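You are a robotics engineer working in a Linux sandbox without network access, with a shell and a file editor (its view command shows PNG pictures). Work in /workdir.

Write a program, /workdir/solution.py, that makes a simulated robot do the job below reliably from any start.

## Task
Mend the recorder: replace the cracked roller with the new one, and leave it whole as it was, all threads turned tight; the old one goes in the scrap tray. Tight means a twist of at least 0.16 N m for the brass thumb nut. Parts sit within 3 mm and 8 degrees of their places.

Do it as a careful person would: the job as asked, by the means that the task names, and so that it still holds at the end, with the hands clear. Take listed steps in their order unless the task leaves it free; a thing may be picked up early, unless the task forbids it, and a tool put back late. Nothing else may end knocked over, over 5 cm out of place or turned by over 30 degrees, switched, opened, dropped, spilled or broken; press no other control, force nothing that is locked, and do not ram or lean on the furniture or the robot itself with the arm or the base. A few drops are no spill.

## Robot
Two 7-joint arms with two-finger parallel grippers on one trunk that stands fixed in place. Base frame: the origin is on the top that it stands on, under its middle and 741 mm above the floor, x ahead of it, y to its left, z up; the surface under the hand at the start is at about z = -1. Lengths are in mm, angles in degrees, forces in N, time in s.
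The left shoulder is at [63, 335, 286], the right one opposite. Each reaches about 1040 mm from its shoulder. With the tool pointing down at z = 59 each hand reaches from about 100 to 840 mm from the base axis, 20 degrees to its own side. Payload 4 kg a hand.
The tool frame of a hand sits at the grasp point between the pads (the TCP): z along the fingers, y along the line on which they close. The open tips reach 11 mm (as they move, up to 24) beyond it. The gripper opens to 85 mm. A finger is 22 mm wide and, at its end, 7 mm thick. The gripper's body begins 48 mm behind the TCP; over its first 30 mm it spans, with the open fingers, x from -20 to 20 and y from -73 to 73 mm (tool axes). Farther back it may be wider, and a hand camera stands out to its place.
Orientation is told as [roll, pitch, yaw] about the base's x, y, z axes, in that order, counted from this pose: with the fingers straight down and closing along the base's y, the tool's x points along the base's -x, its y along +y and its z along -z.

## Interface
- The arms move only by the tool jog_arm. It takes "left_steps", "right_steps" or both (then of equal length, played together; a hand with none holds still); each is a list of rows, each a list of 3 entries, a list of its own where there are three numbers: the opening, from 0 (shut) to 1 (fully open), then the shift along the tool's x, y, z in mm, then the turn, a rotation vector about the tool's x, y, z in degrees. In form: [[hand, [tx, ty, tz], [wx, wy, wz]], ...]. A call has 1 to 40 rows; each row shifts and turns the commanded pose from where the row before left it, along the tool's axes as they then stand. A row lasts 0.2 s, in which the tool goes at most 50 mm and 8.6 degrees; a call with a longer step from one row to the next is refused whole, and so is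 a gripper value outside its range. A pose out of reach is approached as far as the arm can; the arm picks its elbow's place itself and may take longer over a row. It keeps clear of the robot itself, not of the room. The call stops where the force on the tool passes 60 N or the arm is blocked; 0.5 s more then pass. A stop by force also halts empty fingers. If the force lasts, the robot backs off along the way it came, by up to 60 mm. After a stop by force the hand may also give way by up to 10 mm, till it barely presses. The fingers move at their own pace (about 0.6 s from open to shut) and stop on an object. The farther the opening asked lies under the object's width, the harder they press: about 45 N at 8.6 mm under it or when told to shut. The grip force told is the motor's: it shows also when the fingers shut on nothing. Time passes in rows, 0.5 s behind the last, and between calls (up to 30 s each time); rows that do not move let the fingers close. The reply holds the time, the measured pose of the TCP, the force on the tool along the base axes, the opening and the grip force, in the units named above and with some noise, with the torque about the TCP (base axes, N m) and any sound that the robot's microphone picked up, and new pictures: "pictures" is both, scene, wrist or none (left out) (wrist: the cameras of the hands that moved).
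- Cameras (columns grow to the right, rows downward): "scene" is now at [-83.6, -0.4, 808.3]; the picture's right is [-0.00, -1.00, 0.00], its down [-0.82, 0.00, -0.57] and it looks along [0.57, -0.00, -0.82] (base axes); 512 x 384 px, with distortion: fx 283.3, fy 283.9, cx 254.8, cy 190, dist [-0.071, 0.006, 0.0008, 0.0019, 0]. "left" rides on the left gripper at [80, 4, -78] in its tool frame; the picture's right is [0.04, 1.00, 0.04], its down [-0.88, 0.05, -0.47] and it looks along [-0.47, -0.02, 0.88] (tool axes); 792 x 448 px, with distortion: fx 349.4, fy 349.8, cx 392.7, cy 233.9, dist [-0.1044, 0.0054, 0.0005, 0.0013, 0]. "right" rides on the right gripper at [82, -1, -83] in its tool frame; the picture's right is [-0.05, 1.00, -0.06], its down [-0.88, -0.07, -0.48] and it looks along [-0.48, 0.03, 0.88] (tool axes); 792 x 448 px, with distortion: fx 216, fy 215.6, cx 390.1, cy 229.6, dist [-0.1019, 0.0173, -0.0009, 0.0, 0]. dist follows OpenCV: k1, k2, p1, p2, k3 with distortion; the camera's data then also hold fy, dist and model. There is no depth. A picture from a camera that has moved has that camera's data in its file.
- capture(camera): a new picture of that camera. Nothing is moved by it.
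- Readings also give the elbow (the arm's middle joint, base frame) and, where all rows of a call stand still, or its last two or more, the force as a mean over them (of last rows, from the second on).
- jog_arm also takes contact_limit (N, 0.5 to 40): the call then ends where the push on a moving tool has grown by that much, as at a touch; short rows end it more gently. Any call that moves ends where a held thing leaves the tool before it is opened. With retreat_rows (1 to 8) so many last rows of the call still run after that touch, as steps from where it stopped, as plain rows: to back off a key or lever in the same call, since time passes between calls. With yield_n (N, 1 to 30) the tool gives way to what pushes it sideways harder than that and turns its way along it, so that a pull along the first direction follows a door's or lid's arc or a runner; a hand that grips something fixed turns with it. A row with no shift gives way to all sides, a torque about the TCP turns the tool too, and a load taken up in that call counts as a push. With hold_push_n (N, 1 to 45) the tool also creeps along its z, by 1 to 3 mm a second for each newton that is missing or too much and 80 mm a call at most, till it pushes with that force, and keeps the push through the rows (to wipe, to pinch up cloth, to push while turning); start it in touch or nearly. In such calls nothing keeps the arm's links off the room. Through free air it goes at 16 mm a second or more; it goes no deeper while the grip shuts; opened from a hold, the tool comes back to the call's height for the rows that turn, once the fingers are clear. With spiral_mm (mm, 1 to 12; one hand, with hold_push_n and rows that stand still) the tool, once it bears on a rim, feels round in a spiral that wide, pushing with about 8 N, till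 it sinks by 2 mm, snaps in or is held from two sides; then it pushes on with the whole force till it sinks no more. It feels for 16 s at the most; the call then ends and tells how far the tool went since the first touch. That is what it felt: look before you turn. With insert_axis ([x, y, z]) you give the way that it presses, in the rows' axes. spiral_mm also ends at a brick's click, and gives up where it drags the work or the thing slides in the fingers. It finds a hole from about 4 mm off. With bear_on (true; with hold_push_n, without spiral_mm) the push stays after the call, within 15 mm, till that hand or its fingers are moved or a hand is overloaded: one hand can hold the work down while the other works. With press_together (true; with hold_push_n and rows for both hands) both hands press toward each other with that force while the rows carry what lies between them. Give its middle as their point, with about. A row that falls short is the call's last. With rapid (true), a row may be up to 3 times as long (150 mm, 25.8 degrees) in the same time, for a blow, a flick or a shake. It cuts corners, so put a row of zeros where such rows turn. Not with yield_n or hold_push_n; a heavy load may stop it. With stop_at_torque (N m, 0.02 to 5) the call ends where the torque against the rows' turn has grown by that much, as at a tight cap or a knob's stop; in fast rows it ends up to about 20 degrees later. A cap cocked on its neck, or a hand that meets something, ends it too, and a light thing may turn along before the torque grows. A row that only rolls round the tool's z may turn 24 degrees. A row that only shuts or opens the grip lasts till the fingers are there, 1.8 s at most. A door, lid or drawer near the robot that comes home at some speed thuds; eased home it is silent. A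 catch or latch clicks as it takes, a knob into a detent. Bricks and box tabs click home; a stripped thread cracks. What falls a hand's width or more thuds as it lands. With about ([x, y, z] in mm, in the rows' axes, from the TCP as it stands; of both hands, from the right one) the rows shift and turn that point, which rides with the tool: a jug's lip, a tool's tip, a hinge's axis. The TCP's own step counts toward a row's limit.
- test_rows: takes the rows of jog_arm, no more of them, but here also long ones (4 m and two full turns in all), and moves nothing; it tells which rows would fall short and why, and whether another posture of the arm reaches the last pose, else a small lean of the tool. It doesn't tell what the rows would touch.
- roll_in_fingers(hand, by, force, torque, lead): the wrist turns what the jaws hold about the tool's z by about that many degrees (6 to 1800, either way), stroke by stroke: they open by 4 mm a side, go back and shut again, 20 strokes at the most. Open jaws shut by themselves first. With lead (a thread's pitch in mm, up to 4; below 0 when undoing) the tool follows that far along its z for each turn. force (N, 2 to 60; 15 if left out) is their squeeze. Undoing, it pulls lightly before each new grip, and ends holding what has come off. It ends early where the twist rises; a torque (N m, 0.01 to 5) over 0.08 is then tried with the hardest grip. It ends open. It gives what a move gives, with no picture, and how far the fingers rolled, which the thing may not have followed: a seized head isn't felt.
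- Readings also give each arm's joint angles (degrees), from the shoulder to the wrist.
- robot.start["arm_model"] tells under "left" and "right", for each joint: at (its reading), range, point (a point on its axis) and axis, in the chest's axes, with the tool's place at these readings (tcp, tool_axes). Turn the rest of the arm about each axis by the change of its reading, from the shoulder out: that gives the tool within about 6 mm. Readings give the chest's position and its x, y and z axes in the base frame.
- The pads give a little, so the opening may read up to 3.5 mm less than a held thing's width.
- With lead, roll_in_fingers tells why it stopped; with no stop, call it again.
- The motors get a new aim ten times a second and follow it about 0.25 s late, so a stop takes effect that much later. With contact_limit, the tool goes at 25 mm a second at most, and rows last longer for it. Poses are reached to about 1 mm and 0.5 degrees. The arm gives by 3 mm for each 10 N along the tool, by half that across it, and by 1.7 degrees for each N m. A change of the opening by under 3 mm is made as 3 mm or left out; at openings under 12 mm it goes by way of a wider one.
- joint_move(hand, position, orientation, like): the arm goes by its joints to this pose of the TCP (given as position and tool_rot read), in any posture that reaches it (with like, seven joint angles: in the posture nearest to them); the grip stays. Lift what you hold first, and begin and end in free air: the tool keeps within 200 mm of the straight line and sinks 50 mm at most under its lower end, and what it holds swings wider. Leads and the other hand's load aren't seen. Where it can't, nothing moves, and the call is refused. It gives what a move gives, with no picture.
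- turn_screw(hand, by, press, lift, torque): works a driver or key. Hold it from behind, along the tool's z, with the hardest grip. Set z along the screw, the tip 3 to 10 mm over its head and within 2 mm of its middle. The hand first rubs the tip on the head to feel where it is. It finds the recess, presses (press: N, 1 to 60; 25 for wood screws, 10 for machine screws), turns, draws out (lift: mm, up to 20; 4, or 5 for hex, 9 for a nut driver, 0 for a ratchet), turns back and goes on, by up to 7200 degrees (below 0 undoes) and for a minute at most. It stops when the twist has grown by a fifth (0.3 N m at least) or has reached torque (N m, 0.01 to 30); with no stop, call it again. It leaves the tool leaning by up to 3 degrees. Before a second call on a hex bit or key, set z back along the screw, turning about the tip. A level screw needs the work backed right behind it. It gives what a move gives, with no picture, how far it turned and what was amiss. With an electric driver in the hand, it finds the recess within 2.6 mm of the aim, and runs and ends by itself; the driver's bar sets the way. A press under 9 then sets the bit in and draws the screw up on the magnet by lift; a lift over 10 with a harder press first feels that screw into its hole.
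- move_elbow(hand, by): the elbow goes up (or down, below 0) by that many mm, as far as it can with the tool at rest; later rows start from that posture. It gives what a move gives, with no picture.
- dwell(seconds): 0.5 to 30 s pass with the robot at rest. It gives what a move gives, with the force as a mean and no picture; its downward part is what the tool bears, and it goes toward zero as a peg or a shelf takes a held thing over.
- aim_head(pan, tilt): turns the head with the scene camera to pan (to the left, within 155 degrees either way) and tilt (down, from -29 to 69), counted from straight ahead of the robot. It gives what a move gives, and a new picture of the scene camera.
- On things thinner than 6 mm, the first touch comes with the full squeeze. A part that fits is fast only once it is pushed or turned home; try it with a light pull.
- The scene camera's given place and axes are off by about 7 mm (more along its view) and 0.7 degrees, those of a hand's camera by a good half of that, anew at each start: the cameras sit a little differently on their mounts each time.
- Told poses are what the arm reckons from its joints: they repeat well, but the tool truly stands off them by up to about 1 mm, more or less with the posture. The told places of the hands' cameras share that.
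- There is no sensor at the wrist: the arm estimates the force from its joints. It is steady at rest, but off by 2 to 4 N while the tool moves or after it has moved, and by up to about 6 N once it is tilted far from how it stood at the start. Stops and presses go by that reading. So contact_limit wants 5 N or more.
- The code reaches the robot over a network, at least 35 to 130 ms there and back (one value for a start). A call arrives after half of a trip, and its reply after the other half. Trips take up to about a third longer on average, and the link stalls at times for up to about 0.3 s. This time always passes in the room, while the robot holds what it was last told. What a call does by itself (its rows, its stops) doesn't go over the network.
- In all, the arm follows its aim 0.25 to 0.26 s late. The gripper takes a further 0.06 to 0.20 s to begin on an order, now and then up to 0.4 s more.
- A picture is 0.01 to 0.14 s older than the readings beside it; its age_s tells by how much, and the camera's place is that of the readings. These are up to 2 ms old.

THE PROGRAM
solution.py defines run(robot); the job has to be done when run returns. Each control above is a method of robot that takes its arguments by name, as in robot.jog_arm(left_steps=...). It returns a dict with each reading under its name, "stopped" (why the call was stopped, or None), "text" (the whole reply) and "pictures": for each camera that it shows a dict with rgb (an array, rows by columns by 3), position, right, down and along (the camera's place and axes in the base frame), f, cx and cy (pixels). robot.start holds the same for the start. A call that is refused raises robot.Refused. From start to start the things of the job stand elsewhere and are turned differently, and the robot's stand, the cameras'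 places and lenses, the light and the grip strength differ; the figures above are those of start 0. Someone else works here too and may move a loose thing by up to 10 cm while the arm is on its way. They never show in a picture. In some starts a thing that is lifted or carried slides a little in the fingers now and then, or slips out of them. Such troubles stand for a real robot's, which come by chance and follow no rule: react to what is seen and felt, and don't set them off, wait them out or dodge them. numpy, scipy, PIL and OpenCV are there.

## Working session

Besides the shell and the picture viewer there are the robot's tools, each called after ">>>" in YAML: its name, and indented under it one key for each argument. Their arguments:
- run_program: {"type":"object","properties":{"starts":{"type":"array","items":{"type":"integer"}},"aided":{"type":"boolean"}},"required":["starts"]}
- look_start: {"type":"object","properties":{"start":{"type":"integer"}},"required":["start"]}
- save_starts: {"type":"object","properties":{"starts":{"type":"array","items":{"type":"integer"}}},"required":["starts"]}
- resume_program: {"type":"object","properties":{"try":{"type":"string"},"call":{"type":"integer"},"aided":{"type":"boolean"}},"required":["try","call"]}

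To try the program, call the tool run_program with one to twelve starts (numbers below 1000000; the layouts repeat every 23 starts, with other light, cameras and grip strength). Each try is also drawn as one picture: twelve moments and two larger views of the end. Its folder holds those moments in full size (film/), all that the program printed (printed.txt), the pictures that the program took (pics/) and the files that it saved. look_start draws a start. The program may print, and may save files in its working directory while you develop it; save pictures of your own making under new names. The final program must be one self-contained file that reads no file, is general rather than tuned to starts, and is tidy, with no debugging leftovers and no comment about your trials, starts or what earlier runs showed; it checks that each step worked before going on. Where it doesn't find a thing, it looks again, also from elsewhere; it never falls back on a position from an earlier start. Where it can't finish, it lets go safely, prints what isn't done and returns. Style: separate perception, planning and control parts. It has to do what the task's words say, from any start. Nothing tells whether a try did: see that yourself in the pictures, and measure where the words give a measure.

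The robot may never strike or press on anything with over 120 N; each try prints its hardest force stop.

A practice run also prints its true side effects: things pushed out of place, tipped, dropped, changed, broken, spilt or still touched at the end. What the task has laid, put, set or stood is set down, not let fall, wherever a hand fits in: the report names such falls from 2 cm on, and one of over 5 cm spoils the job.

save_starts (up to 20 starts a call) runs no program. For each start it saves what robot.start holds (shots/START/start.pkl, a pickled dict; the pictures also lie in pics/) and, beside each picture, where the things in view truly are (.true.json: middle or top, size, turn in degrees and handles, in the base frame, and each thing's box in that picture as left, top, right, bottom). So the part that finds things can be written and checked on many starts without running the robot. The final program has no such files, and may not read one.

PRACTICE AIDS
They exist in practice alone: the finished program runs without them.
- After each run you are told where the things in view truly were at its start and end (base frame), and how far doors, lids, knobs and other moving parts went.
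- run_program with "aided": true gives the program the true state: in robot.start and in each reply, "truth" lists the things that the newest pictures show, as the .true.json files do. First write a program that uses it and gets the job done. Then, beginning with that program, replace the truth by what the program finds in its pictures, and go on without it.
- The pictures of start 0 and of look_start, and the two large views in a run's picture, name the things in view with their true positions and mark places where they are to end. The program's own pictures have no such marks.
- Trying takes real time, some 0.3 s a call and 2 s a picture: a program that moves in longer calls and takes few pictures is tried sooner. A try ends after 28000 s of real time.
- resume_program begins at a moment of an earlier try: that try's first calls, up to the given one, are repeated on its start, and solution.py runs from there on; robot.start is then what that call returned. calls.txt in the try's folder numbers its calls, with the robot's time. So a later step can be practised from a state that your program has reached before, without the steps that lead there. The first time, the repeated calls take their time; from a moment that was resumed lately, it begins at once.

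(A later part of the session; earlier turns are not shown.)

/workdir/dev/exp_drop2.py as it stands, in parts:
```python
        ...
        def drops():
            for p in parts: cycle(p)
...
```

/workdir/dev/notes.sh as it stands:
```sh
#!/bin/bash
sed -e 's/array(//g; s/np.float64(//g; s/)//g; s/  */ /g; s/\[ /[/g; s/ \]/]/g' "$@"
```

>>> run_program:
  starts: [16,47,49,53,56,58,61,66]
  aided: true

```text
start 16: the program ran to its end; ended at 3022 s after 1835 calls; force stops 0; side effects: none; picture: runs/038_start16/film.png
truly, at the start (base frame, mm): new roller middle [563.0, -330.0, 17.0], turned 103.0 degrees; head cover middle [540.0, -42.0, 104.0], turned 87.0 degrees; brass thumb nut middle [537.0, -98.0, 131.0], turned 87.0 degrees; brass thumb nut middle [542.0, 13.0, 131.0], turned 87.0 degrees; reel scrap top [443.0, -301.0, 12.0], turned 41.0 degrees; reel tape recorder middle [478.0, -39.0, 71.0], turned 87.0 degrees; scrap tray middle [443.0, -301.0, 19.0], turned 41.0 degrees; recorder project board middle [514.0, -53.0, 9.0], turned 93.0 degrees; tour t-shirt middle [318.0, -549.0, 31.0], its own corners (two of the hem, then the upper outer ends) [[291.0, -490.0, -2.0], [340.0, -538.0, -2.0], [312.0, -655.0, -2.0], [280.0, -575.0, -3.0]], the middle of its top edge [297.0, -565.0, 73.0], 17% lying open; recorder leaflet middle [182.0, 35.0, 122.0], turned 90.0 degrees
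truly, at the end (base frame, mm): new roller middle [402.0, -231.0, 14.0], turned -30.0 degrees; roller spacer middle [505.0, 219.0, 12.0], turned 59.0 degrees; head cover middle [556.0, 3.0, 113.0], turned 98.0 degrees; roller cap middle [497.0, -89.0, 92.0], turned 101.0 degrees; brass thumb nut middle [502.0, -233.0, 15.0], turned 2.0 degrees; brass thumb nut middle [491.0, 173.0, 15.0], turned -2.0 degrees; cracked roller middle [435.0, 164.0, 14.0], turned -168.0 degrees; reel scrap top [443.0, -301.0, 12.0], turned 41.0 degrees; red patch plug middle [418.0, 392.0, 8.0], turned -2.0 degrees; tour t-shirt middle [318.0, -549.0, 31.0], its own corners (two of the hem, then the upper outer ends) [[291.0, -490.0, -2.0], [340.0, -538.0, -2.0], [312.0, -655.0, -2.0], [280.0, -575.0, -3.0]], the middle of its top edge [297.0, -565.0, 73.0], 17% lying open; red patch lead middle [435.0, 469.0, 0.0]; red patch plug middle [412.0, 361.0, 3.0], turned 153.0 degrees; scrap tray middle [443.0, -301.0, 19.0], turned 41.0 degrees; orange patch lead middle [325.0, 459.0, -1.0]; orange patch plug middle [352.0, 353.0, 3.0], turned -143.0 degrees; orange patch plug middle [299.0, 348.0, 3.0], turned -165.0 degrees
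The new roller is in, the recorder is whole again and the cracked roller is in the scrap tray.

start 47: the program ran to its end; ended at 3163 s after 2093 calls; force stops 1, the hardest at 60 N; side effects: none; picture: runs/038_start47/film.png
truly, at the start (base frame, mm): new roller middle [624.0, 73.0, 10.0], turned -53.0 degrees; head cover middle [550.0, 172.0, 95.0], turned 86.0 degrees; brass thumb nut middle [546.0, 120.0, 121.0], turned 86.0 degrees; brass thumb nut middle [554.0, 225.0, 121.0], turned 86.0 degrees; reel scrap top [527.0, -148.0, 9.0], turned -150.0 degrees; scrap tray middle [527.0, -148.0, 16.0], turned -150.0 degrees; tour t-shirt middle [256.0, -301.0, 28.0], its own corners (two of the hem, then the upper outer ends) [[236.0, -239.0, -5.0], [279.0, -293.0, -5.0], [237.0, -406.0, -5.0], [215.0, -322.0, -6.0]], the middle of its top edge [233.0, -315.0, 70.0], 17% lying open; recorder leaflet middle [247.0, 322.0, 121.0], turned 83.0 degrees; reel tape recorder middle [492.0, 177.0, 64.0], turned 86.0 degrees; recorder project board middle [509.0, 168.0, 6.0], turned 86.0 degrees
truly, at the end (base frame, mm): new roller middle [555.0, 351.0, 10.0], turned 78.0 degrees; head cover middle [407.0, -93.0, 24.0], turned 85.0 degrees; roller cap middle [466.0, 364.0, 10.0], turned 89.0 degrees; brass thumb nut middle [513.0, 376.0, 11.0], turned 68.0 degrees; brass thumb nut middle [516.0, 425.0, 11.0], turned -46.0 degrees; cracked roller middle [540.0, 466.0, 10.0], turned 109.0 degrees; reel scrap top [527.0, -149.0, 9.0], turned -150.0 degrees; recorder leaflet middle [247.0, 322.0, 121.0], turned 83.0 degrees; red patch plug middle [475.0, 574.0, 0.0], turned -15.0 degrees; red patch plug middle [411.0, 603.0, 0.0],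 turned 160.0 degrees; tour t-shirt middle [256.0, -301.0, 28.0], its own corners (two of the hem, then the upper outer ends) [[236.0, -239.0, -5.0], [279.0, -293.0, -5.0], [237.0, -406.0, -5.0], [215.0, -322.0, -6.0]], the middle of its top edge [233.0, -315.0, 70.0], 17% lying open; orange patch plug middle [395.0, 617.0, 0.0], turned 5.0 degrees; orange patch plug middle [316.0, 592.0, 0.0], turned -175.0 degrees; reel tape recorder middle [493.0, 177.0, 64.0], turned 85.0 degrees
The new roller is in, the recorder is whole again and the cracked roller is in the scrap tray.

start 49: the program ran to its end; ended at 3109 s after 2081 calls; force stops 0; side effects: reel roller worn was dropped, not set down; picture: runs/038_start49/film.png
truly, at the start (base frame, mm): new roller middle [566.0, -196.0, 22.0], turned 40.0 degrees; head cover middle [576.0, 57.0, 101.0], turned 103.0 degrees; brass thumb nut middle [588.0, 5.0, 127.0], turned 103.0 degrees; brass thumb nut middle [563.0, 108.0, 127.0], turned 103.0 degrees; reel scrap top [472.0, -212.0, 15.0], turned -80.0 degrees; scrap tray middle [472.0, -212.0, 22.0], turned -80.0 degrees; red patch lead middle [480.0, 588.0, 2.0]; recorder leaflet middle [256.0, 39.0, 129.0], turned 87.0 degrees; reel tape recorder middle [519.0, 43.0, 70.0], turned 103.0 degrees; orange patch lead middle [356.0, 574.0, 2.0]; red patch plug middle [392.0, 513.0, 6.0], turned 159.0 degrees; red patch plug middle [488.0, 466.0, 6.0], turned -12.0 degrees; orange patch plug middle [345.0, 466.0, 6.0], turned 0.0 degrees; recorder project board middle [541.0, 25.0, 11.0], turned 92.0 degrees; orange patch plug middle [301.0, 481.0, 6.0], turned 144.0 degrees; tour t-shirt middle [342.0, -469.0, 34.0], its own corners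 (two of the hem, then the upper outer ends) [[315.0, -410.0, 1.0], [364.0, -459.0, 1.0], [335.0, -575.0, 1.0], [304.0, -495.0, 0.0]], the middle of its top edge [321.0, -486.0, 76.0], 17% lying open
truly, at the end (base frame, mm): new roller middle [573.0, -9.0, 87.0], turned -165.0 degrees; roller spacer middle [478.0, 327.0, 14.0], turned 44.0 degrees; head cover middle [574.0, 109.0, 111.0], turned 112.0 degrees; roller cap middle [445.0, 272.0, 15.0], turned 24.0 degrees; brass thumb nut middle [523.0, 60.0, 87.0], turned 21.0 degrees; brass thumb nut middle [469.0, 311.0, 17.0], turned 18.0 degrees; cracked roller middle [509.0, 227.0, 16.0], turned 10.0 degrees; reel scrap top [472.0, -212.0, 15.0], turned -80.0 degrees; tour t-shirt middle [342.0, -469.0, 34.0], its own corners (two of the hem, then the upper outer ends) [[315.0, -410.0, 1.0], [364.0, -459.0, 1.0], [335.0, -575.0, 1.0], [304.0, -495.0, 0.0]], the middle of its top edge [321.0, -486.0, 76.0], 17% lying open; red patch plug middle [488.0, 466.0, 6.0], turned -12.0 degrees; red patch plug middle [392.0, 513.0, 6.0], turned 159.0 degrees; orange patch plug middle [345.0, 466.0, 6.0], turned 0.0 degrees; orange patch plug middle [301.0, 481.0, 6.0], turned 144.0 degrees; orange patch lead middle [356.0, 574.0, 2.0]; red patch lead middle [480.0, 588.0, 2.0]; scrap tray middle [472.0, -212.0, 22.0], turned -80.0 degrees
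The new roller is in, the recorder is whole again and the cracked roller is in the scrap tray.

start 53: the program ran to its end; ended at 1510 s after 995 calls; force stops 0; side effects: reel roller worn was dropped, not set down; picture: runs/038_start53/film.png
truly, at the start (base frame, mm): new roller middle [592.0, -146.0, 14.0], turned 19.0 degrees; head cover middle [548.0, 161.0, 101.0], turned 102.0 degrees; brass thumb nut middle [560.0, 108.0, 128.0], turned 102.0 degrees; brass thumb nut middle [536.0, 214.0, 128.0], turned 102.0 degrees; reel scrap top [445.0, -123.0, 12.0], turned 37.0 degrees; scrap tray middle [445.0, -123.0, 19.0], turned 37.0 degrees; recorder leaflet middle [203.0, 31.0, 120.0], turned 94.0 degrees; reel tape recorder middle [489.0, 148.0, 70.0], turned 102.0 degrees; tour t-shirt middle [336.0, -373.0, 31.0], its own corners (two of the hem, then the upper outer ends) [[305.0, -316.0, -2.0], [357.0, -361.0, -2.0], [336.0, -479.0, -2.0], [300.0, -401.0, -3.0]], the middle of its top edge [316.0, -391.0, 73.0], 17% lying open; recorder project board middle [501.0, 134.0, 9.0], turned 96.0 degrees
truly, at the end (base frame, mm): new roller middle [592.0, -146.0, 14.0], turned 19.0 degrees; roller spacer middle [452.0, 398.0, 12.0], turned -156.0 degrees; head cover middle [521.0, 387.0, 29.0], turned 102.0 degrees; roller cap middle [412.0, 382.0, 13.0], turned -171.0 degrees; brass thumb nut middle [407.0, 331.0, 15.0], turned 77.0 degrees; brass thumb nut middle [451.0, 353.0, 15.0], turned -16.0 degrees; cracked roller middle [366.0, 374.0, 14.0], turned -65.0 degrees; reel scrap top [446.0, -123.0, 12.0], turned 37.0 degrees; tour t-shirt middle [336.0, -373.0, 31.0], its own corners (two of the hem, then the upper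 outer ends) [[305.0, -316.0, -2.0], [357.0, -361.0, -2.0], [336.0, -479.0, -2.0], [300.0, -401.0, -3.0]], the middle of its top edge [316.0, -391.0, 73.0], 17% lying open; red patch plug middle [360.0, 553.0, 3.0], turned -90.0 degrees; red patch plug middle [346.0, 560.0, 3.0], turned -49.0 degrees; orange patch plug middle [307.0, 555.0, 3.0], turned -3.0 degrees; orange patch plug middle [271.0, 552.0, 3.0], turned -160.0 degrees; red patch lead middle [350.0, 666.0, -1.0]
Could not drops: the left hand fell short of its goal (out of reach). Not done: drops, free hands.

start 56: the program ran to its end; ended at 3178 s after 1970 calls; force stops 0; side effects: reel roller worn was dropped, not set down; picture: runs/038_start56/film.png
truly, at the start (base frame, mm): new roller middle [568.0, -303.0, 11.0], turned 84.0 degrees; head cover middle [572.0, -14.0, 97.0], turned 85.0 degrees; brass thumb nut middle [567.0, -68.0, 124.0], turned 85.0 degrees; brass thumb nut middle [577.0, 39.0, 124.0], turned 85.0 degrees; reel scrap top [434.0, -224.0, 9.0], turned -163.0 degrees; scrap tray middle [434.0, -224.0, 16.0], turned -163.0 degrees; recorder leaflet middle [206.0, 56.0, 120.0], turned 81.0 degrees; reel tape recorder middle [513.0, -9.0, 66.0], turned 85.0 degrees; tour t-shirt middle [281.0, -494.0, 29.0], its own corners (two of the hem, then the upper outer ends) [[258.0, -433.0, -4.0], [304.0, -485.0, -4.0], [266.0, -599.0, -4.0], [241.0, -517.0, -5.0]], the middle of its top edge [258.0, -509.0, 71.0], 17% lying open
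truly, at the end (base frame, mm): new roller middle [480.0, -295.0, 11.0], turned 52.0 degrees; roller spacer middle [500.0, 254.0, 10.0], turned 24.0 degrees; head cover middle [572.0, 216.0, 35.0], turned 89.0 degrees; roller cap middle [535.0, 145.0, 15.0], turned -81.0 degrees; brass thumb nut middle [536.0, 197.0, 12.0], turned -45.0 degrees; brass thumb nut middle [532.0, 54.0, 96.0], turned -11.0 degrees; reel scrap top [432.0, -224.0, 9.0], turned -163.0 degrees; red patch plug middle [423.0, 427.0, 1.0], turned -177.0 degrees; red patch plug middle [459.0, 426.0, 1.0], turned -16.0 degrees; tour t-shirt middle [281.0, -494.0, 29.0], its own corners (two of the hem, then the upper outer ends) [[258.0, -433.0, -4.0], [304.0, -485.0, -4.0], [266.0, -599.0, -4.0], [241.0, -517.0, -5.0]], the middle of its top edge [258.0, -509.0, 71.0], 17% lying open; orange patch plug middle [362.0, 418.0, 1.0], turned -24.0 degrees; orange patch plug middle [347.0, 429.0, 1.0], turned -178.0 degrees; red patch lead middle [446.0, 537.0, -3.0]; orange patch lead middle [377.0, 531.0, -3.0]; scrap tray middle [432.0, -224.0, 16.0], turned -163.0 degrees
The new roller is in, the recorder is whole again and the cracked roller is in the scrap tray.

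start 58: the program ran to its end; ended at 2520 s after 1640 calls; force stops 0; side effects: none; picture: runs/038_start58/film.png
truly, at the start (base frame, mm): new roller middle [527.0, -248.0, 10.0], turned -169.0 degrees; head cover middle [572.0, -1.0, 98.0], turned 83.0 degrees; brass thumb nut middle [565.0, -56.0, 126.0], turned 83.0 degrees; brass thumb nut middle [578.0, 54.0, 126.0], turned 83.0 degrees; reel scrap top [439.0, -213.0, 8.0], turned -105.0 degrees; recorder leaflet middle [241.0, 23.0, 120.0], turned 94.0 degrees; scrap tray middle [439.0, -213.0, 15.0], turned -105.0 degrees; reel tape recorder middle [511.0, 6.0, 66.0], turned 83.0 degrees; tour t-shirt middle [316.0, -463.0, 27.0], its own corners (two of the hem, then the upper outer ends) [[292.0, -403.0, -7.0], [338.0, -454.0, -7.0], [302.0, -569.0, -7.0], [276.0, -487.0, -7.0]], the middle of its top edge [293.0, -478.0, 69.0], 17% lying open; recorder project board middle [544.0, 18.0, 5.0], turned 89.0 degrees
truly, at the end (base frame, mm): new roller middle [507.0, -279.0, 10.0], turned 31.0 degrees; roller spacer middle [565.0, 48.0, 82.0], turned 153.0 degrees; head cover middle [568.0, 313.0, 25.0], turned -60.0 degrees; roller cap middle [492.0, 281.0, 9.0], turned -35.0 degrees; brass thumb nut middle [532.0, 29.0, 84.0], turned 111.0 degrees; brass thumb nut middle [537.0, 217.0, 10.0], turned -70.0 degrees; cracked roller middle [488.0, 206.0, 10.0], turned -1.0 degrees; reel scrap top [439.0, -213.0, 8.0], turned -105.0 degrees; tour t-shirt middle [316.0, -463.0, 27.0], its own corners (two of the hem, then the upper outer ends) [[292.0, -403.0, -7.0], [338.0, -454.0, -7.0], [302.0, -569.0, -7.0], [276.0, -487.0, -7.0]], the middle of its top edge [293.0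, -478.0, 69.0], 17% lying open; red patch plug middle [445.0, 460.0, -1.0], turned -173.0 degrees; orange patch plug middle [406.0, 461.0, -1.0], turned -10.0 degrees; red patch plug middle [481.0, 459.0, -1.0], turned -32.0 degrees; orange patch plug middle [370.0, 462.0, -1.0], turned -169.0 degrees; red patch lead middle [466.0, 570.0, -5.0]; orange patch lead middle [390.0, 572.0, -5.0]; scrap tray middle [439.0, -213.0, 15.0], turned -105.0 degrees
The new roller is in, the recorder is whole again and the cracked roller is in the scrap tray.

start 61: the program ran to its end; ended at 799 s after 417 calls; force stops 0; side effects: none; picture: runs/038_start61/film.png
truly, at the start (base frame, mm): new roller middle [634.0, -91.0, 17.0], turned -167.0 degrees; head cover middle [517.0, -5.0, 104.0], turned 87.0 degrees; brass thumb nut middle [514.0, -59.0, 130.0], turned 87.0 degrees; brass thumb nut middle [520.0, 48.0, 130.0], turned 87.0 degrees; reel scrap top [435.0, -219.0, 15.0], turned 174.0 degrees; recorder leaflet middle [214.0, -32.0, 129.0], turned 93.0 degrees; reel tape recorder middle [457.0, -2.0, 72.0], turned 87.0 degrees; scrap tray middle [435.0, -219.0, 22.0], turned 174.0 degrees; recorder project board middle [500.0, 0.0, 12.0], turned 88.0 degrees
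truly, at the end (base frame, mm): new roller middle [634.0, -91.0, 17.0], turned -167.0 degrees; roller spacer middle [520.0, 12.0, 104.0], turned 87.0 degrees; head cover middle [703.0, 253.0, 23.0], turned -175.0 degrees; roller cap middle [520.0, 12.0, 113.0], turned 87.0 degrees; brass thumb nut middle [428.0, 216.0, 17.0], turned 174.0 degrees; brass thumb nut middle [475.0, 202.0, 17.0], turned -119.0 degrees; cracked roller middle [520.0, 12.0, 94.0], turned 87.0 degrees; reel scrap top [435.0, -219.0, 15.0], turned 174.0 degrees; red patch plug middle [428.0, 432.0, 6.0], turned 67.0 degrees; red patch plug middle [432.0, 478.0, 6.0], turned -43.0 degrees; orange patch plug middle [369.0, 446.0, 6.0], turned -10.0 degrees; tour t-shirt middle [263.0, -478.0, 34.0], its own corners (two of the hem, then the upper outer ends) [[241.0, -417.0, 1.0], [286.0, -470.0, 1.0], [248.0, -583.0, 1.0], [223.0, -501.0, 0.0]], the middle of its top edge [241.0, -493.0, 76.0], 17% lying open; orange patch plug middle [333.0, 447.0, 6.0], turned -167.0 degrees; red patch lead middle [436.0, 555.0, 5.0]; orange patch lead middle [354.0, 555.0, 2.0]; scrap tray middle [435.0, -219.0, 22.0], turned 174.0 degrees
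Could not take off the cover: the cover is nowhere to be seen. Not done: take off the cover, pull off the cap, take off the spacer, take off the cracked roller, drops, free hands.

start 66: the program ran to its end; ended at 3168 s after 1923 calls; force stops 0; side effects: none; picture: runs/038_start66/film.png
truly, at the start (base frame, mm): new roller middle [584.0, -253.0, 9.0], turned 8.0 degrees; head cover middle [537.0, -73.0, 97.0], turned 79.0 degrees; brass thumb nut middle [527.0, -127.0, 123.0], turned 79.0 degrees; brass thumb nut middle [547.0, -20.0, 123.0], turned 79.0 degrees; reel scrap top [412.0, -325.0, 7.0], turned -138.0 degrees; reel tape recorder middle [478.0, -62.0, 65.0], turned 79.0 degrees; recorder project board middle [509.0, -66.0, 5.0], turned 85.0 degrees; scrap tray middle [412.0, -325.0, 14.0], turned -138.0 degrees; recorder leaflet middle [211.0, 42.0, 115.0], turned 81.0 degrees; tour t-shirt middle [249.0, -532.0, 27.0], its own corners (two of the hem, then the upper outer ends) [[230.0, -470.0, -7.0], [272.0, -524.0, -7.0], [229.0, -636.0, -7.0], [208.0, -553.0, -7.0]], the middle of its top edge [226.0, -545.0, 69.0], 17% lying open
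truly, at the end (base frame, mm): new roller middle [480.0, -372.0, 9.0], turned -115.0 degrees; roller spacer middle [479.0, -85.0, 84.0], turned 33.0 degrees; head cover middle [575.0, 52.0, 97.0], turned 80.0 degrees; roller cap middle [378.0, -250.0, 9.0], turned -44.0 degrees; brass thumb nut middle [529.0, -251.0, 10.0], turned 32.0 degrees; brass thumb nut middle [523.0, 24.0, 88.0], turned 79.0 degrees; cracked roller middle [480.0, -250.0, 9.0], turned 79.0 degrees; reel scrap top [414.0, -326.0, 7.0], turned -140.0 degrees; red patch plug middle [454.0, 417.0, -1.0], turned -148.0 degrees; red patch plug middle [498.0, 439.0, -1.0], turned -141.0 degrees; red patch lead middle [414.0, 517.0, -4.0]; orange patch lead middle [383.0, 489.0, -5.0]; orange patch plug middle [382.0, 373.0, -1.0], turned -12.0 degrees; orange patch plug middle [364.0, 388.0, -1.0], turned -5.0 degrees; scrap tray middle [414.0, -326.0, 14.0], turned -140.0 degrees; tour t-shirt middle [249.0, -532.0, 27.0], its own corners (two of the hem, then the upper outer ends) [[230.0, -470.0, -7.0], [272.0, -524.0, -7.0], [229.0, -636.0, -7.0], [208.0, -553.0, -7.0]], the middle of its top edge [226.0, -545.0, 69.0], 17% lying open
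The new roller is in, the recorder is whole again and the cracked roller is in the scrap tray.
```

```bash
cd /workdir; cat > dev/drops.sh <<'E'
#!/bin/bash
for d in "$@"; do echo -n ${d##*/}; sed -E 's/ is nowhere to be seen/-NOWHERE/; s/  +/ /g; s/\[ /[/g; s/(t0\/0 )+/./g; s/it is not where it was/moved/g; s/ngers cannot get at it/noroom/g; s/did not get hold of it/nohold/g; s/(SB[0-9]+: ([a-z]+) [^SL]*)(SB[0-9]+: \2 [^SL]*){3,}/\1 ... /' $d/drops.txt | cut -c1-230; echo; done
E
chmod +x dev/drops.sh; dev/drops.sh runs/038*
```

```text
038_start16
 219 left nut .@ [107 -19 -33] 0 d 39 .HELD [-0.4 0. -0.8] 0 
 311 right nut .@ [200 -57 -103] 0 d 93 .HELD [-0. -0.3 -0.5] 0 
 540 spacer .@ [219 -41 -106] 0 d 15 .HELD [-0.2 -0.3 -0.6] 0 
 602 cap .@ [-46 -38 -30] 88 d 51 t91/88 t90/88 SB652: noroom t91/88 t90/88  ... LOST 784 finoroom 
 786 cracked roller .@ [82 -10 -33] 180 d 59 t0/180 t0/180 t0/180 SB875: nohold t0/180 t0/180 HELD [-0.4 0.3 -0.3] 180 
 913 new roller t0/16 .@ [-105 -74 -21] 0 d 44 .HELD [0.7 0.2 -0.5] 0 
 1043 spacer .@ [233 -42 -106] 0 d 22 .HELD [0.2 0.6 -0. ] 0 
 1109 cracked roller t0/180 @ [217 -78 -104] 180 d 84 t0/180 t0/180 HELD [-0.7 0. -0.7] 180 
 1175 new roller .@ [5 1 -28] 90 d 31 t90/90 t88/90 t0/180 HELD [-0.1 0.5 -0.4] 180 
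 1266 spacer .@ [140 -23 -35] 0 d 22 .HELD [-0.7 -0.1 -0.5] 0 
 1382 cracked roller t0/180 @ [153 -50 -104] 180 d 74 t0/180 t0/180 t0/180 HELD [0.3 0.5 -0.2] 180 
 1493 new roller t0/180 @ [-15 -52 -33] 0 d 52 .HELD [-0.8 -0.2 -0.4] 0 
 1583 left nut .@ [130 -28 -33] 0 d 31 t86/0 .HELD [-0.4 -0.2 -0.6] 0 
 1677 right nut .@ [1 -16 -33] 0 d 39 .HELD [0.4 0.2 -0.4] 0 
 1791 cover .@ [44 13 -11] 12 d 28 LOST 1833 r cannot be placed again 

038_start47
 212 left nut .@ [198 -55 -104] 0 d 53 .HELD [0.2 -0. 0.5] 0 
 301 right nut .@ [-38 -3 10] 90 d 49 t84/90 t85/90 .HELD [0.3 -0.4 0.3] 0 SB395: not where it should be SB401: not where it should be SB407: not where it should be .
 517 spacer .@ [148 -92 -106] 0 d 39 .t34/0 SB558: noroom .HELD [-0.1 0.1 0.5] 0 
 629 cap .@ [156 -73 -105] 180 d 17 t0/180 t180/180 SB699: nohold t180/180 t180/180 .HELD [-1.2 0.1 1.1] 0 
 796 cracked roller .@ [80 -10 -30] 23 d 37 t23/23 t25/23 .HELD [0.1 -0.3 1.1] 0 
 881 new roller .@ [-53 49 -34] 0 d 37 .HELD [-0.5 -0.3 1. ] 0 
 973 spacer .@ [253 -95 -106] 0 d 31 .HELD [-0. -0.6 0.6] 0 
 1030 cap .@ [26 -35 -31] 90 d 27 t84/90 t94/90 .HELD [0.2 -0.7 0.9] 0 
 1115 cracked roller .@ [206 -34 -95] 33 d 25 t31/33 t31/33 .HELD [0.1 0.2 0.8] 0 
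 1197 new roller .@ [123 -8 -30] 24 d 28 t26/24 t27/24 .HELD [-0.4 -0.2 0.6] 0 
 1283 spacer .@ [127 -43 -36] 0 d 40 t41/0 t51/0 SB1336: noroom .HELD [-0.6 0.3 0.4] 0 
 1419 cap .@ [107 -27 -35] 180 d 43 t180/180 t180/180 t88/88 .HELD [0.2 -0.6 0.8] 0 
 1529 cracked roller .@ [77 -8 -31] 22 d 47 t22/22 t0/22 t0/21 t33/21 SB1614: nohold t0/21 t25/21 .HELD [-0.2 -0.6 0.7] 0 
 1678 new roller .@ [71 -1 -30] 23 d 22 t25/23 t24/23 .HELD [-0.1 0.3 0.6] 0 
 1770 left nut .@ [104 -19 -34] 0 d 23 .HELD [-0. 0.5 1.4] 0 
 1831 right nut SB1845: moved .@ [200 -54 -104] 0 d 74 t0/180 t0/180 t0/180 HELD [0.4 -0.5 0.6] 180 
 1957 cover .@ [-213 -67 -91] 0 d 29 .HELD [-0.3 -0.1 0.9] 0 
 2027 cover .@ [-221 -81 -91] 0 d 37 .HELD [0.1 -0.2 1.1] 0 

038_start49
 223 left nut .@ [111 -22 -32] 0 d 43 .HELD [-0.9 0. -1.2] 0 
 300 right nut .@ [195 -99 -102] 0 d 31 .HELD [-0.8 -0.6 -0.8] 0 
 472 spacer .@ [202 -26 -105] 0 d 24 .HELD [-0. -0.3 -0.6] 0 
 558 cap .@ [163 -68 -104] 180 d 40 t180/180 t0/180 t180/180 t87/90 .HELD [-0.3 1. -1. ] 0 
 687 cracked roller .@ [181 -25 -103] 0 d 8 .SB734: noroom . ... LOST 860 finoroom 
 862 new roller .@ [-77 -29 -32] 180 d 10 t0/180 t0/180 t0/180 HELD [-0.5 0.2 -1.1] 180 
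 974 spacer .@ [215 -28 -105] 0 d 24 .SB1019: noroom . ... LOST 1141 finoroom 
 1143 cap .@ [109 -34 -33] 0 d 43 .HELD [-0.1 0.1 -0.8] 0 
 1224 new roller t0/180 @ [-62 -18 -32] 180 d 33 t0/180 t0/180 SB1284: nohold t0/180 t0/180  ... LOST 1461 s nohold 
 1463 cap .@ [69 -18 -33] 0 d 35 .HELD [-0.1 -0.3 -0.2] 0 
 1549 left nut .@ [94 -15 -32] 0 d 27 .SB1625: nohold . ... LOST 1793 s nohold 
 1795 right nut .@ [16 -51 -32] 180 d 30 .SB1867: nohold . ... LOST 2038 s nohold 
 2040 cover .@ [52 10 -8] 11 d 21 LOST 2079 r cannot be placed again 

038_start53
 215 left nut .@ [102 -20 -34] 0 d 26 .HELD [0.1 1.7 0.8] 0 
 301 right nut .@ [169 -94 -104] 0 d 33 .HELD [-0.4 -1. 1. ] 0 
 487 spacer .@ [87 -13 -36] 0 d 42 .t34/0 SB553: noroom .t36/0  ... LD [-0.8 1.4 0.3] 0 
 791 cap .@ [32 -5 -35] 0 d 14 .HELD [-1. 1.5 1.3] 0 
 881 cracked roller .@ [184 -44 -98] 131 d 98 t49/131 t49/131 SB941: ts goal (out of reach)  ... LOST 959 its goal (out of reach) SB962: ts goal (out of reach) SB965: ts goal (out of reach) SB968: ts goal (out of reach) SB971: ts 

038_start56
 267 left nut .@ [131 -11 -32] 180 d 67 t0/180 t0/180 t0/180 HELD [-0.1 0. -0.7] 180 
 344 right nut .@ [94 -56 -20] 0 d 40 t0/180 t0/180 HELD [-0. 0. -0.5] 180 
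 515 spacer .HELD [0.3 -0.4 -0.5] 0 
 570 cap .@ [236 -55 -100] 90 d 55 t91/90 t90/90 .HELD [-0.2 0.4 -0.2] 0 
 650 cracked roller .@ [174 -32 -104] 0 d 33 .HELD [0.3 0.6 -0.4] 0 
 730 new roller .@ [-78 6 -30] 15 d 28 t0/15 t0/15 .HELD [-1.3 -0. -1.3] 0 
 819 spacer .@ [157 -57 -105] 0 d 31 .HELD [-0.3 0.7 -1.2] 0 
 908 cap .@ [132 -27 -34] 0 d 35 .HELD [-0.1 0.3 -0. ] 0 
 1006 cracked roller .@ [160 -27 -104] 0 d 16 .SB1046: noroom . ... LOST 1162 finoroom 
 1164 new roller .@ [-250 -7 -98] 0 d 55 .t0/17 t0/17 HELD [1. -0.6 -4. ] 18 
 1263 spacer .@ [166 -61 -105] 0 d 20 .HELD [0.2 0.4 -1. ] 0 
 1357 cap .@ [152 -51 -100] 88 d 30 t89/88 t89/88 SB1399: noroom t91/88 t91/88  ... LOST 1549 finoroom 
 1551 new roller .@ [-154 -34 -104] 0 d 23 .HELD [0. 0.7 -0.8] 0 
 1641 left nut SB1656: moved .HELD [0.3 -0.6 -0.8] 0 
 1773 right nut t0/180 @ [63 -45 -20] 180 d 35 t0/180 SB1861: moved LOST 1910 ut-NOWHERE 
 1912 cover .@ [225 -22 -80] 90 d 80 LOST 1968 er-NOWHERE 

038_start58
 237 left nut .@ [172 -35 -104] 0 d 26 .HELD [-1. 0.5 -0.6] 0 
 298 right nut .@ [24 -41 -33] 0 d 15 .SB346: noroom . ... LOST 530 finoroom 
 652 spacer .@ [45 -12 -35] 0 d 17 LOST 714 er-NOWHERE 
 716 cap .@ [239 -46 -104] 0 d 44 .HELD [-0.3 0.4 -0.5] 0 
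 781 cracked roller .@ [82 -27 -33] 0 d 27 .HELD [0.3 0.2 -0.1] 0 
 872 new roller .@ [-215 -16 -104] 0 d 17 .HELD [0.6 -0.4 -0.2] 0 
 944 cap .@ [87 -12 -34] 0 d 22 .HELD [-0.1 -0. -0.1] 0 
 1031 cracked roller .@ [111 -21 -33] 180 d 44 t0/180 t0/180 t0/180 HELD [0.2 0.5 -0.1] 180 
 1124 new roller .@ [-94 -11 -31] 13 d 47 t0/13 t0/13 .HELD [0.5 0.1 -0.9] 0 
 1213 cap .@ [102 -18 -34] 0 d 33 .HELD [-0.7 0.2 0. ] 0 
 1298 cracked roller t0/180 @ [71 -3 -33] 0 d 54 .HELD [-0.3 -0.2 -1. ] 0 
 1392 new roller .@ [-60 -33 -27] 49 d 41 t50/49 t51/49 .HELD [0.3 0.5 -0.6] 0 
 1481 left nut .@ [136 -33 -33] 0 d 34 .HELD [-0.3 0.2 -0.5] 0 
 1581 cover .@ [296 -38 -89] 180 d 133 LOST 1638 er-NOWHERE 

038_start61
 221 left nut .@ [109 -22 -33] 0 d 28 .HELD [0.2 0.2 -0.4] 0 
 307 right nut .@ [174 -52 -104] 0 d 38 .HELD [-0.1 0.3 -0.5] 0 

038_start66
 244 left nut .@ [89 -30 -28] 140 d 25 t0/140 t0/140 SB290: noroom t0/140 t55/140  ... LOST 415 finoroom 
 417 right nut .@ [89 -30 -28] 140 d 28 .HELD [-0.4 -0.5 0.3] 0 
 620 spacer .@ [132 -67 -36] 0 d 44 .SB704: nohold .HELD [-0.3 -0.4 0.3] 0 
 745 cap .@ [-91 -21 -35] 0 d 41 .HELD [-0.4 -0.2 0.4] 0 
 830 cracked roller .@ [40 -18 -34] 180 d 19 t0/180 t0/180 t0/180 HELD [0.8 0.3 0. ] 180 
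 921 new roller .@ [-36 22 -34] 0 d 23 .HELD [-0.1 -0.5 0.3] 0 
 1019 spacer .@ [-22 -52 -32] 90 d 90 t38/90 t34/90 SB1093: noroom t32/90 SB1142: moved t36/90 t33/90 SB1198: noroom LOST 1236 er-NOWHERE 
 1238 cap .@ [-21 -35 -35] 180 d 45 t180/180 t180/180 t86/90 .HELD [-1. 0.4 -0.1] 0 
 1353 cracked roller t0/180 @ [-163 -32 -105] 180 d 25 t0/180 t0/180 t0/180 HELD [-0.2 0.2 0.8] 180 
 1450 new roller .@ [-188 2 -105] 0 d 65 .HELD [0.2 0.5 -0.3] 0 
 1521 cap .@ [-47 -30 -35] 0 d 22 .HELD [-1.4 0.7 0.6] 0 
 1610 cracked roller t0/180 @ [-162 -29 -105] 0 d 45 .HELD [-0.1 -0.6 0. ] 0 
 1704 new roller .@ [-288 1 -105] 0 d 32 .HELD [-0.3 -0.4 0.4] 0 
 1775 right nut .@ [-43 33 -33] 0 d 65 .HELD [0.2 0.3 0.1] 0 
 1888 cover .@ [126 14 -20] 0 d 44 LOST 1921 corder is not to be seen 
```

```bash
cd /workdir && for d in runs/038*; do dev/notes.sh $d/notes.txt | grep -B1 "pick failed" | grep -v "^--" | paste - - | awk -v d=${d:14} '{k=$4$5; if(c[k]++<2) print d,$0}' | cut -c1-170; done; echo; grep -c " picked \| pulled " runs/03[4578]*/notes.txt | awk -F: '{s+=$2} END{print s}'; grep -B1 "held thing left" runs/03[4578]*/trace.txt | grep -v "^--" | sed -E 's/runs.(...)_start([0-9]*).trace.txt./\1_\2 /; s/\] \[.* w / w /; s/ q .*ez [0-9]*//; s/\(.*//' | cut -c1-150; grep -B2 -A1 "passed its limit" runs/038_start47/trace.txt | sed 's/ q .*ez [0-9]*//' | cut -c1-200
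```

```text
16 862 1462 close cracked roller ([191., -116., -104.], 0 ('true', [0.45, -0.33, -0.25], 180 1	873 1478 pick failed False 18.9 [-0.46 -0.27 0.38]
47 697 1134 ! drops>cycle>step>fetch>pick_up>take_hold>seize>grip stopped in row 2 (left hand: the held thing left the tool	697 1134 pick failed False 15.3 [-0.14 -0.79 0
47 1604 2435 close cracked roller ([73., -7., -31.], 33 ('true', [-0.42, -0.55, 0.3], 21 1	1612 2447 pick failed False 17.6 [0.84 -0.6 1.52]
49 1275 1958 close new roller ([-62., -18., -34.], 0 ('true', [0.07, -0.27, -1.77], 180 1	1282 1968 pick failed True 32.8 [0.72 -0.38 10.3]
49 1305 2006 close new roller ([-62., -18., -35.], 0 ('true', [0.25, -0.47, -2.16], 180 1	1311 2014 pick failed True 32.0 [-0.46 0.91 10.89]
49 1618 2450 close left nut ([273., -45., -104.], 0 ('true', [0.64, -0.51, -1.2], 0 1	1623 2458 pick failed True 32.0 [0.18 0.21 4.34]
49 1646 2489 close left nut ([274., -45., -104.], 0 ('true', [0.27, -0.47, -1.9], 0 1	1652 2497 pick failed True 32.0 [0.36 -0.04 4.54]
49 1860 2803 close right nut ([273., -45., -103.], 0 ('true', [0.48, 0.11, -0.53], 0 1	1865 2811 pick failed True 32.0 [0.04 0.4 4.44]
49 1886 2839 close right nut ([273., -45., -104.], 0 ('true', [0.08, 0.26, -1.75], 0 1	1891 2846 pick failed True 32.0 [-0.04 0.64 4.44]
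66 696 1174 close spacer ([182., -96., -105.], 0 ('true', [-0.11, 0.39, 0.86], 0 1	702 1182 pick failed False 10.0 [-0.34 -0.47 0.37]

484
035_16 418 784.2 fit>put_on>travel>rise_to r [396.1, -228.1, 189.9 w 23.1 25.8 
035_16 419 787.2 fit>put_on>travel>move r [524.5, -50.8, 188.5 w 18.5 0.1 ['stopped in row 13 
035_2 444 759.8 fit>put_on>travel>rise_to l [395.8, 226.0, 187.4 w 15.7 26.1 
035_2 445 761.7 fit>put_on>travel>move l [544.1, 58.5, 185.1 w 10.4 0.1 ['stopped in row 7 
035_7 207 386.5 unscrew>park>set_down>travel>rise_to l [558.4, 106.9, 186.4 w 23.0 33.7 
035_7 208 388.2 unscrew>park>set_down>travel>move l [427.9, 295.4, 185.6 w 17.6 0.1 ['stopped in row 7 
035_7 362 619.2 scrap>set_down>travel>rise_to l [546.4, 178.1, 186.0 w 23.0 27.9 
035_7 363 620.5 scrap>set_down>travel>move l [510.8, 71.5, 186.5 w 17.3 0.1 ['stopped in row 5 
037_16 212 431.7 unscrew>lift>feel_to l [537.1, -98.9, 170.3 w 23.7 0.0 
037_16 213 432.4 unscrew>park>set_down>travel>rise_to l [537.2, -98.9, 175.9 w 17.6 0.1 ['stopped in row 1 
038_47 229 433.2 drops>cycle>step>fetch>pick_up>take_hold>held>snap>look capture {'camera': 'left'}
038_47 230 435.5 drops>cycle>step>fetch>pick_up>lift>feel_to l [512.7, 375.9, 45.0 w 16.0 0.0 ['stopped in row 10 
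038_47 407 694.9 free_hands>park>set_down>feel_to l [463.6, -44.5, 64.7 w 44.8 24.0 ['stopped in row 5 
038_47 408 697.6 free_hands>lift>feel_to l [463.2, -45.5, 107.9 w 38.8 0.0 ['stopped in row 12 
038_47 696 1131.6 drops>cycle>step>fetch>pick_up>take_hold>settle>move l [491.6, 343.1, 37.0 w 28.4 0.1 
038_47 697 1133.5 drops>cycle>step>fetch>pick_up>take_hold>seize>grip l [491.6, 342.8, 37.3 w 15.3 15.4 ['stopped in row 2 
038_47 729 1181.7 drops>cycle>step>fetch>park>set_down>travel>rise_to l [490.6, 340.7, 177.9 w 17.6 18.2 
038_47 730 1183.1 drops>cycle>step>fetch>park>set_down>travel>move l [483.7, 348.1, 176.9 w 13.2 0.1 ['heard: thud', 'stopped in row 5 
038_56 532 895.4 drops>cycle>step>fetch>pick_up>lift>feel_to l [500.4, 254.9, 50.0 w 15.1 33.2 
038_56 533 897.2 drops>cycle>step>rise_to l [499.7, 255.1, 179.8 w 10.1 0.0 ['heard: thud', 'stopped in row 4 
038_56 534 898.0 drops>cycle>free_hands>withdraw>rise_to l [499.7, 255.3, 207.6 w 10.1 0.0 ['stopped in row 1 
038_56 1223 1901.9 drops>cycle>step>fetch>park>set_down>travel>rise_to r [541.7, -266.8, 180.4 w 22.3 23.2 
038_56 1224 1904.1 drops>cycle>step>fetch>park>set_down>travel>move r [508.3, -282.4, 179.6 w 18.0 0.1 ['heard: thud', 'stopped in row 9 
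038_56 1319 2037.4 drops>cycle>step>fetch>park>set_down>travel>move l [494.6, 257.1, 68.0 w 15.1 28.0 
038_56 1320 2038.4 drops>cycle>step>fetch>park>set_down>feel_to l [495.0, 257.0, 56.3 w 8.9 0.1 ['stopped in row 3 
038_56 1718 2635.0 drops>cycle>step>fetch>pick_up>lift>feel_to l [539.0, 193.7, 45.3 w 22.3 29.0 
038_56 1719 2636.4 drops>cycle>step>rise_to l [538.0, 194.0, 178.5 w 17.5 0.1 ['stopped in row 4 
038_61 206 408.5 unscrew>park>set_down>travel>move l [465.8, 250.6, 69.2 w 22.8 17.6 
038_61 207 409.5 unscrew>park>set_down>feel_to l [465.1, 250.3, 58.0 w 16.3 0.0 ['stopped in row 3 
038_61 381 663.0 take_off>park>set_down>travel>rise_to l [517.7, -5.2, 187.7 w 46.5 18.3 
038_61 382 664.5 take_off>park>set_down>travel>move l [549.8, 202.5, 186.6 w 39.6 0.2 ['stopped in row 6 
1581 2402.5 drops>cycle>step>fetch>pick_up>take_hold>settle>move l [543.1, 250.6, 125.4] [-0.2, 12.0, 156.0] F [-0.1, 0.4, -0.9] T -0.18 w 32.3 0.0 
1582 2404.1 drops>cycle>step>fetch>pick_up>take_hold>feel_to l [543.2, 250.4, 110.2] [-0.2, 12.0, 156.0] F [-0.4, 0.0, -0.9] T 0.02 w 32.3 0.1 
1583 2405.2 drops>cycle>step>fetch>pick_up>take_hold>seize>grip l [543.7, 250.0, 110.7] [-0.1, 12.1, 156.0] F [-1.2, 0.4, -1.0] T -0.08 w 20.4 0.0 ['stops so far: 1, the hardest at 60 N', 'stopped in 
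1584 2405.2 drops>cycle>step>fetch>pick_up>take_hold>held>snap>look capture {'camera': 'left'}
```

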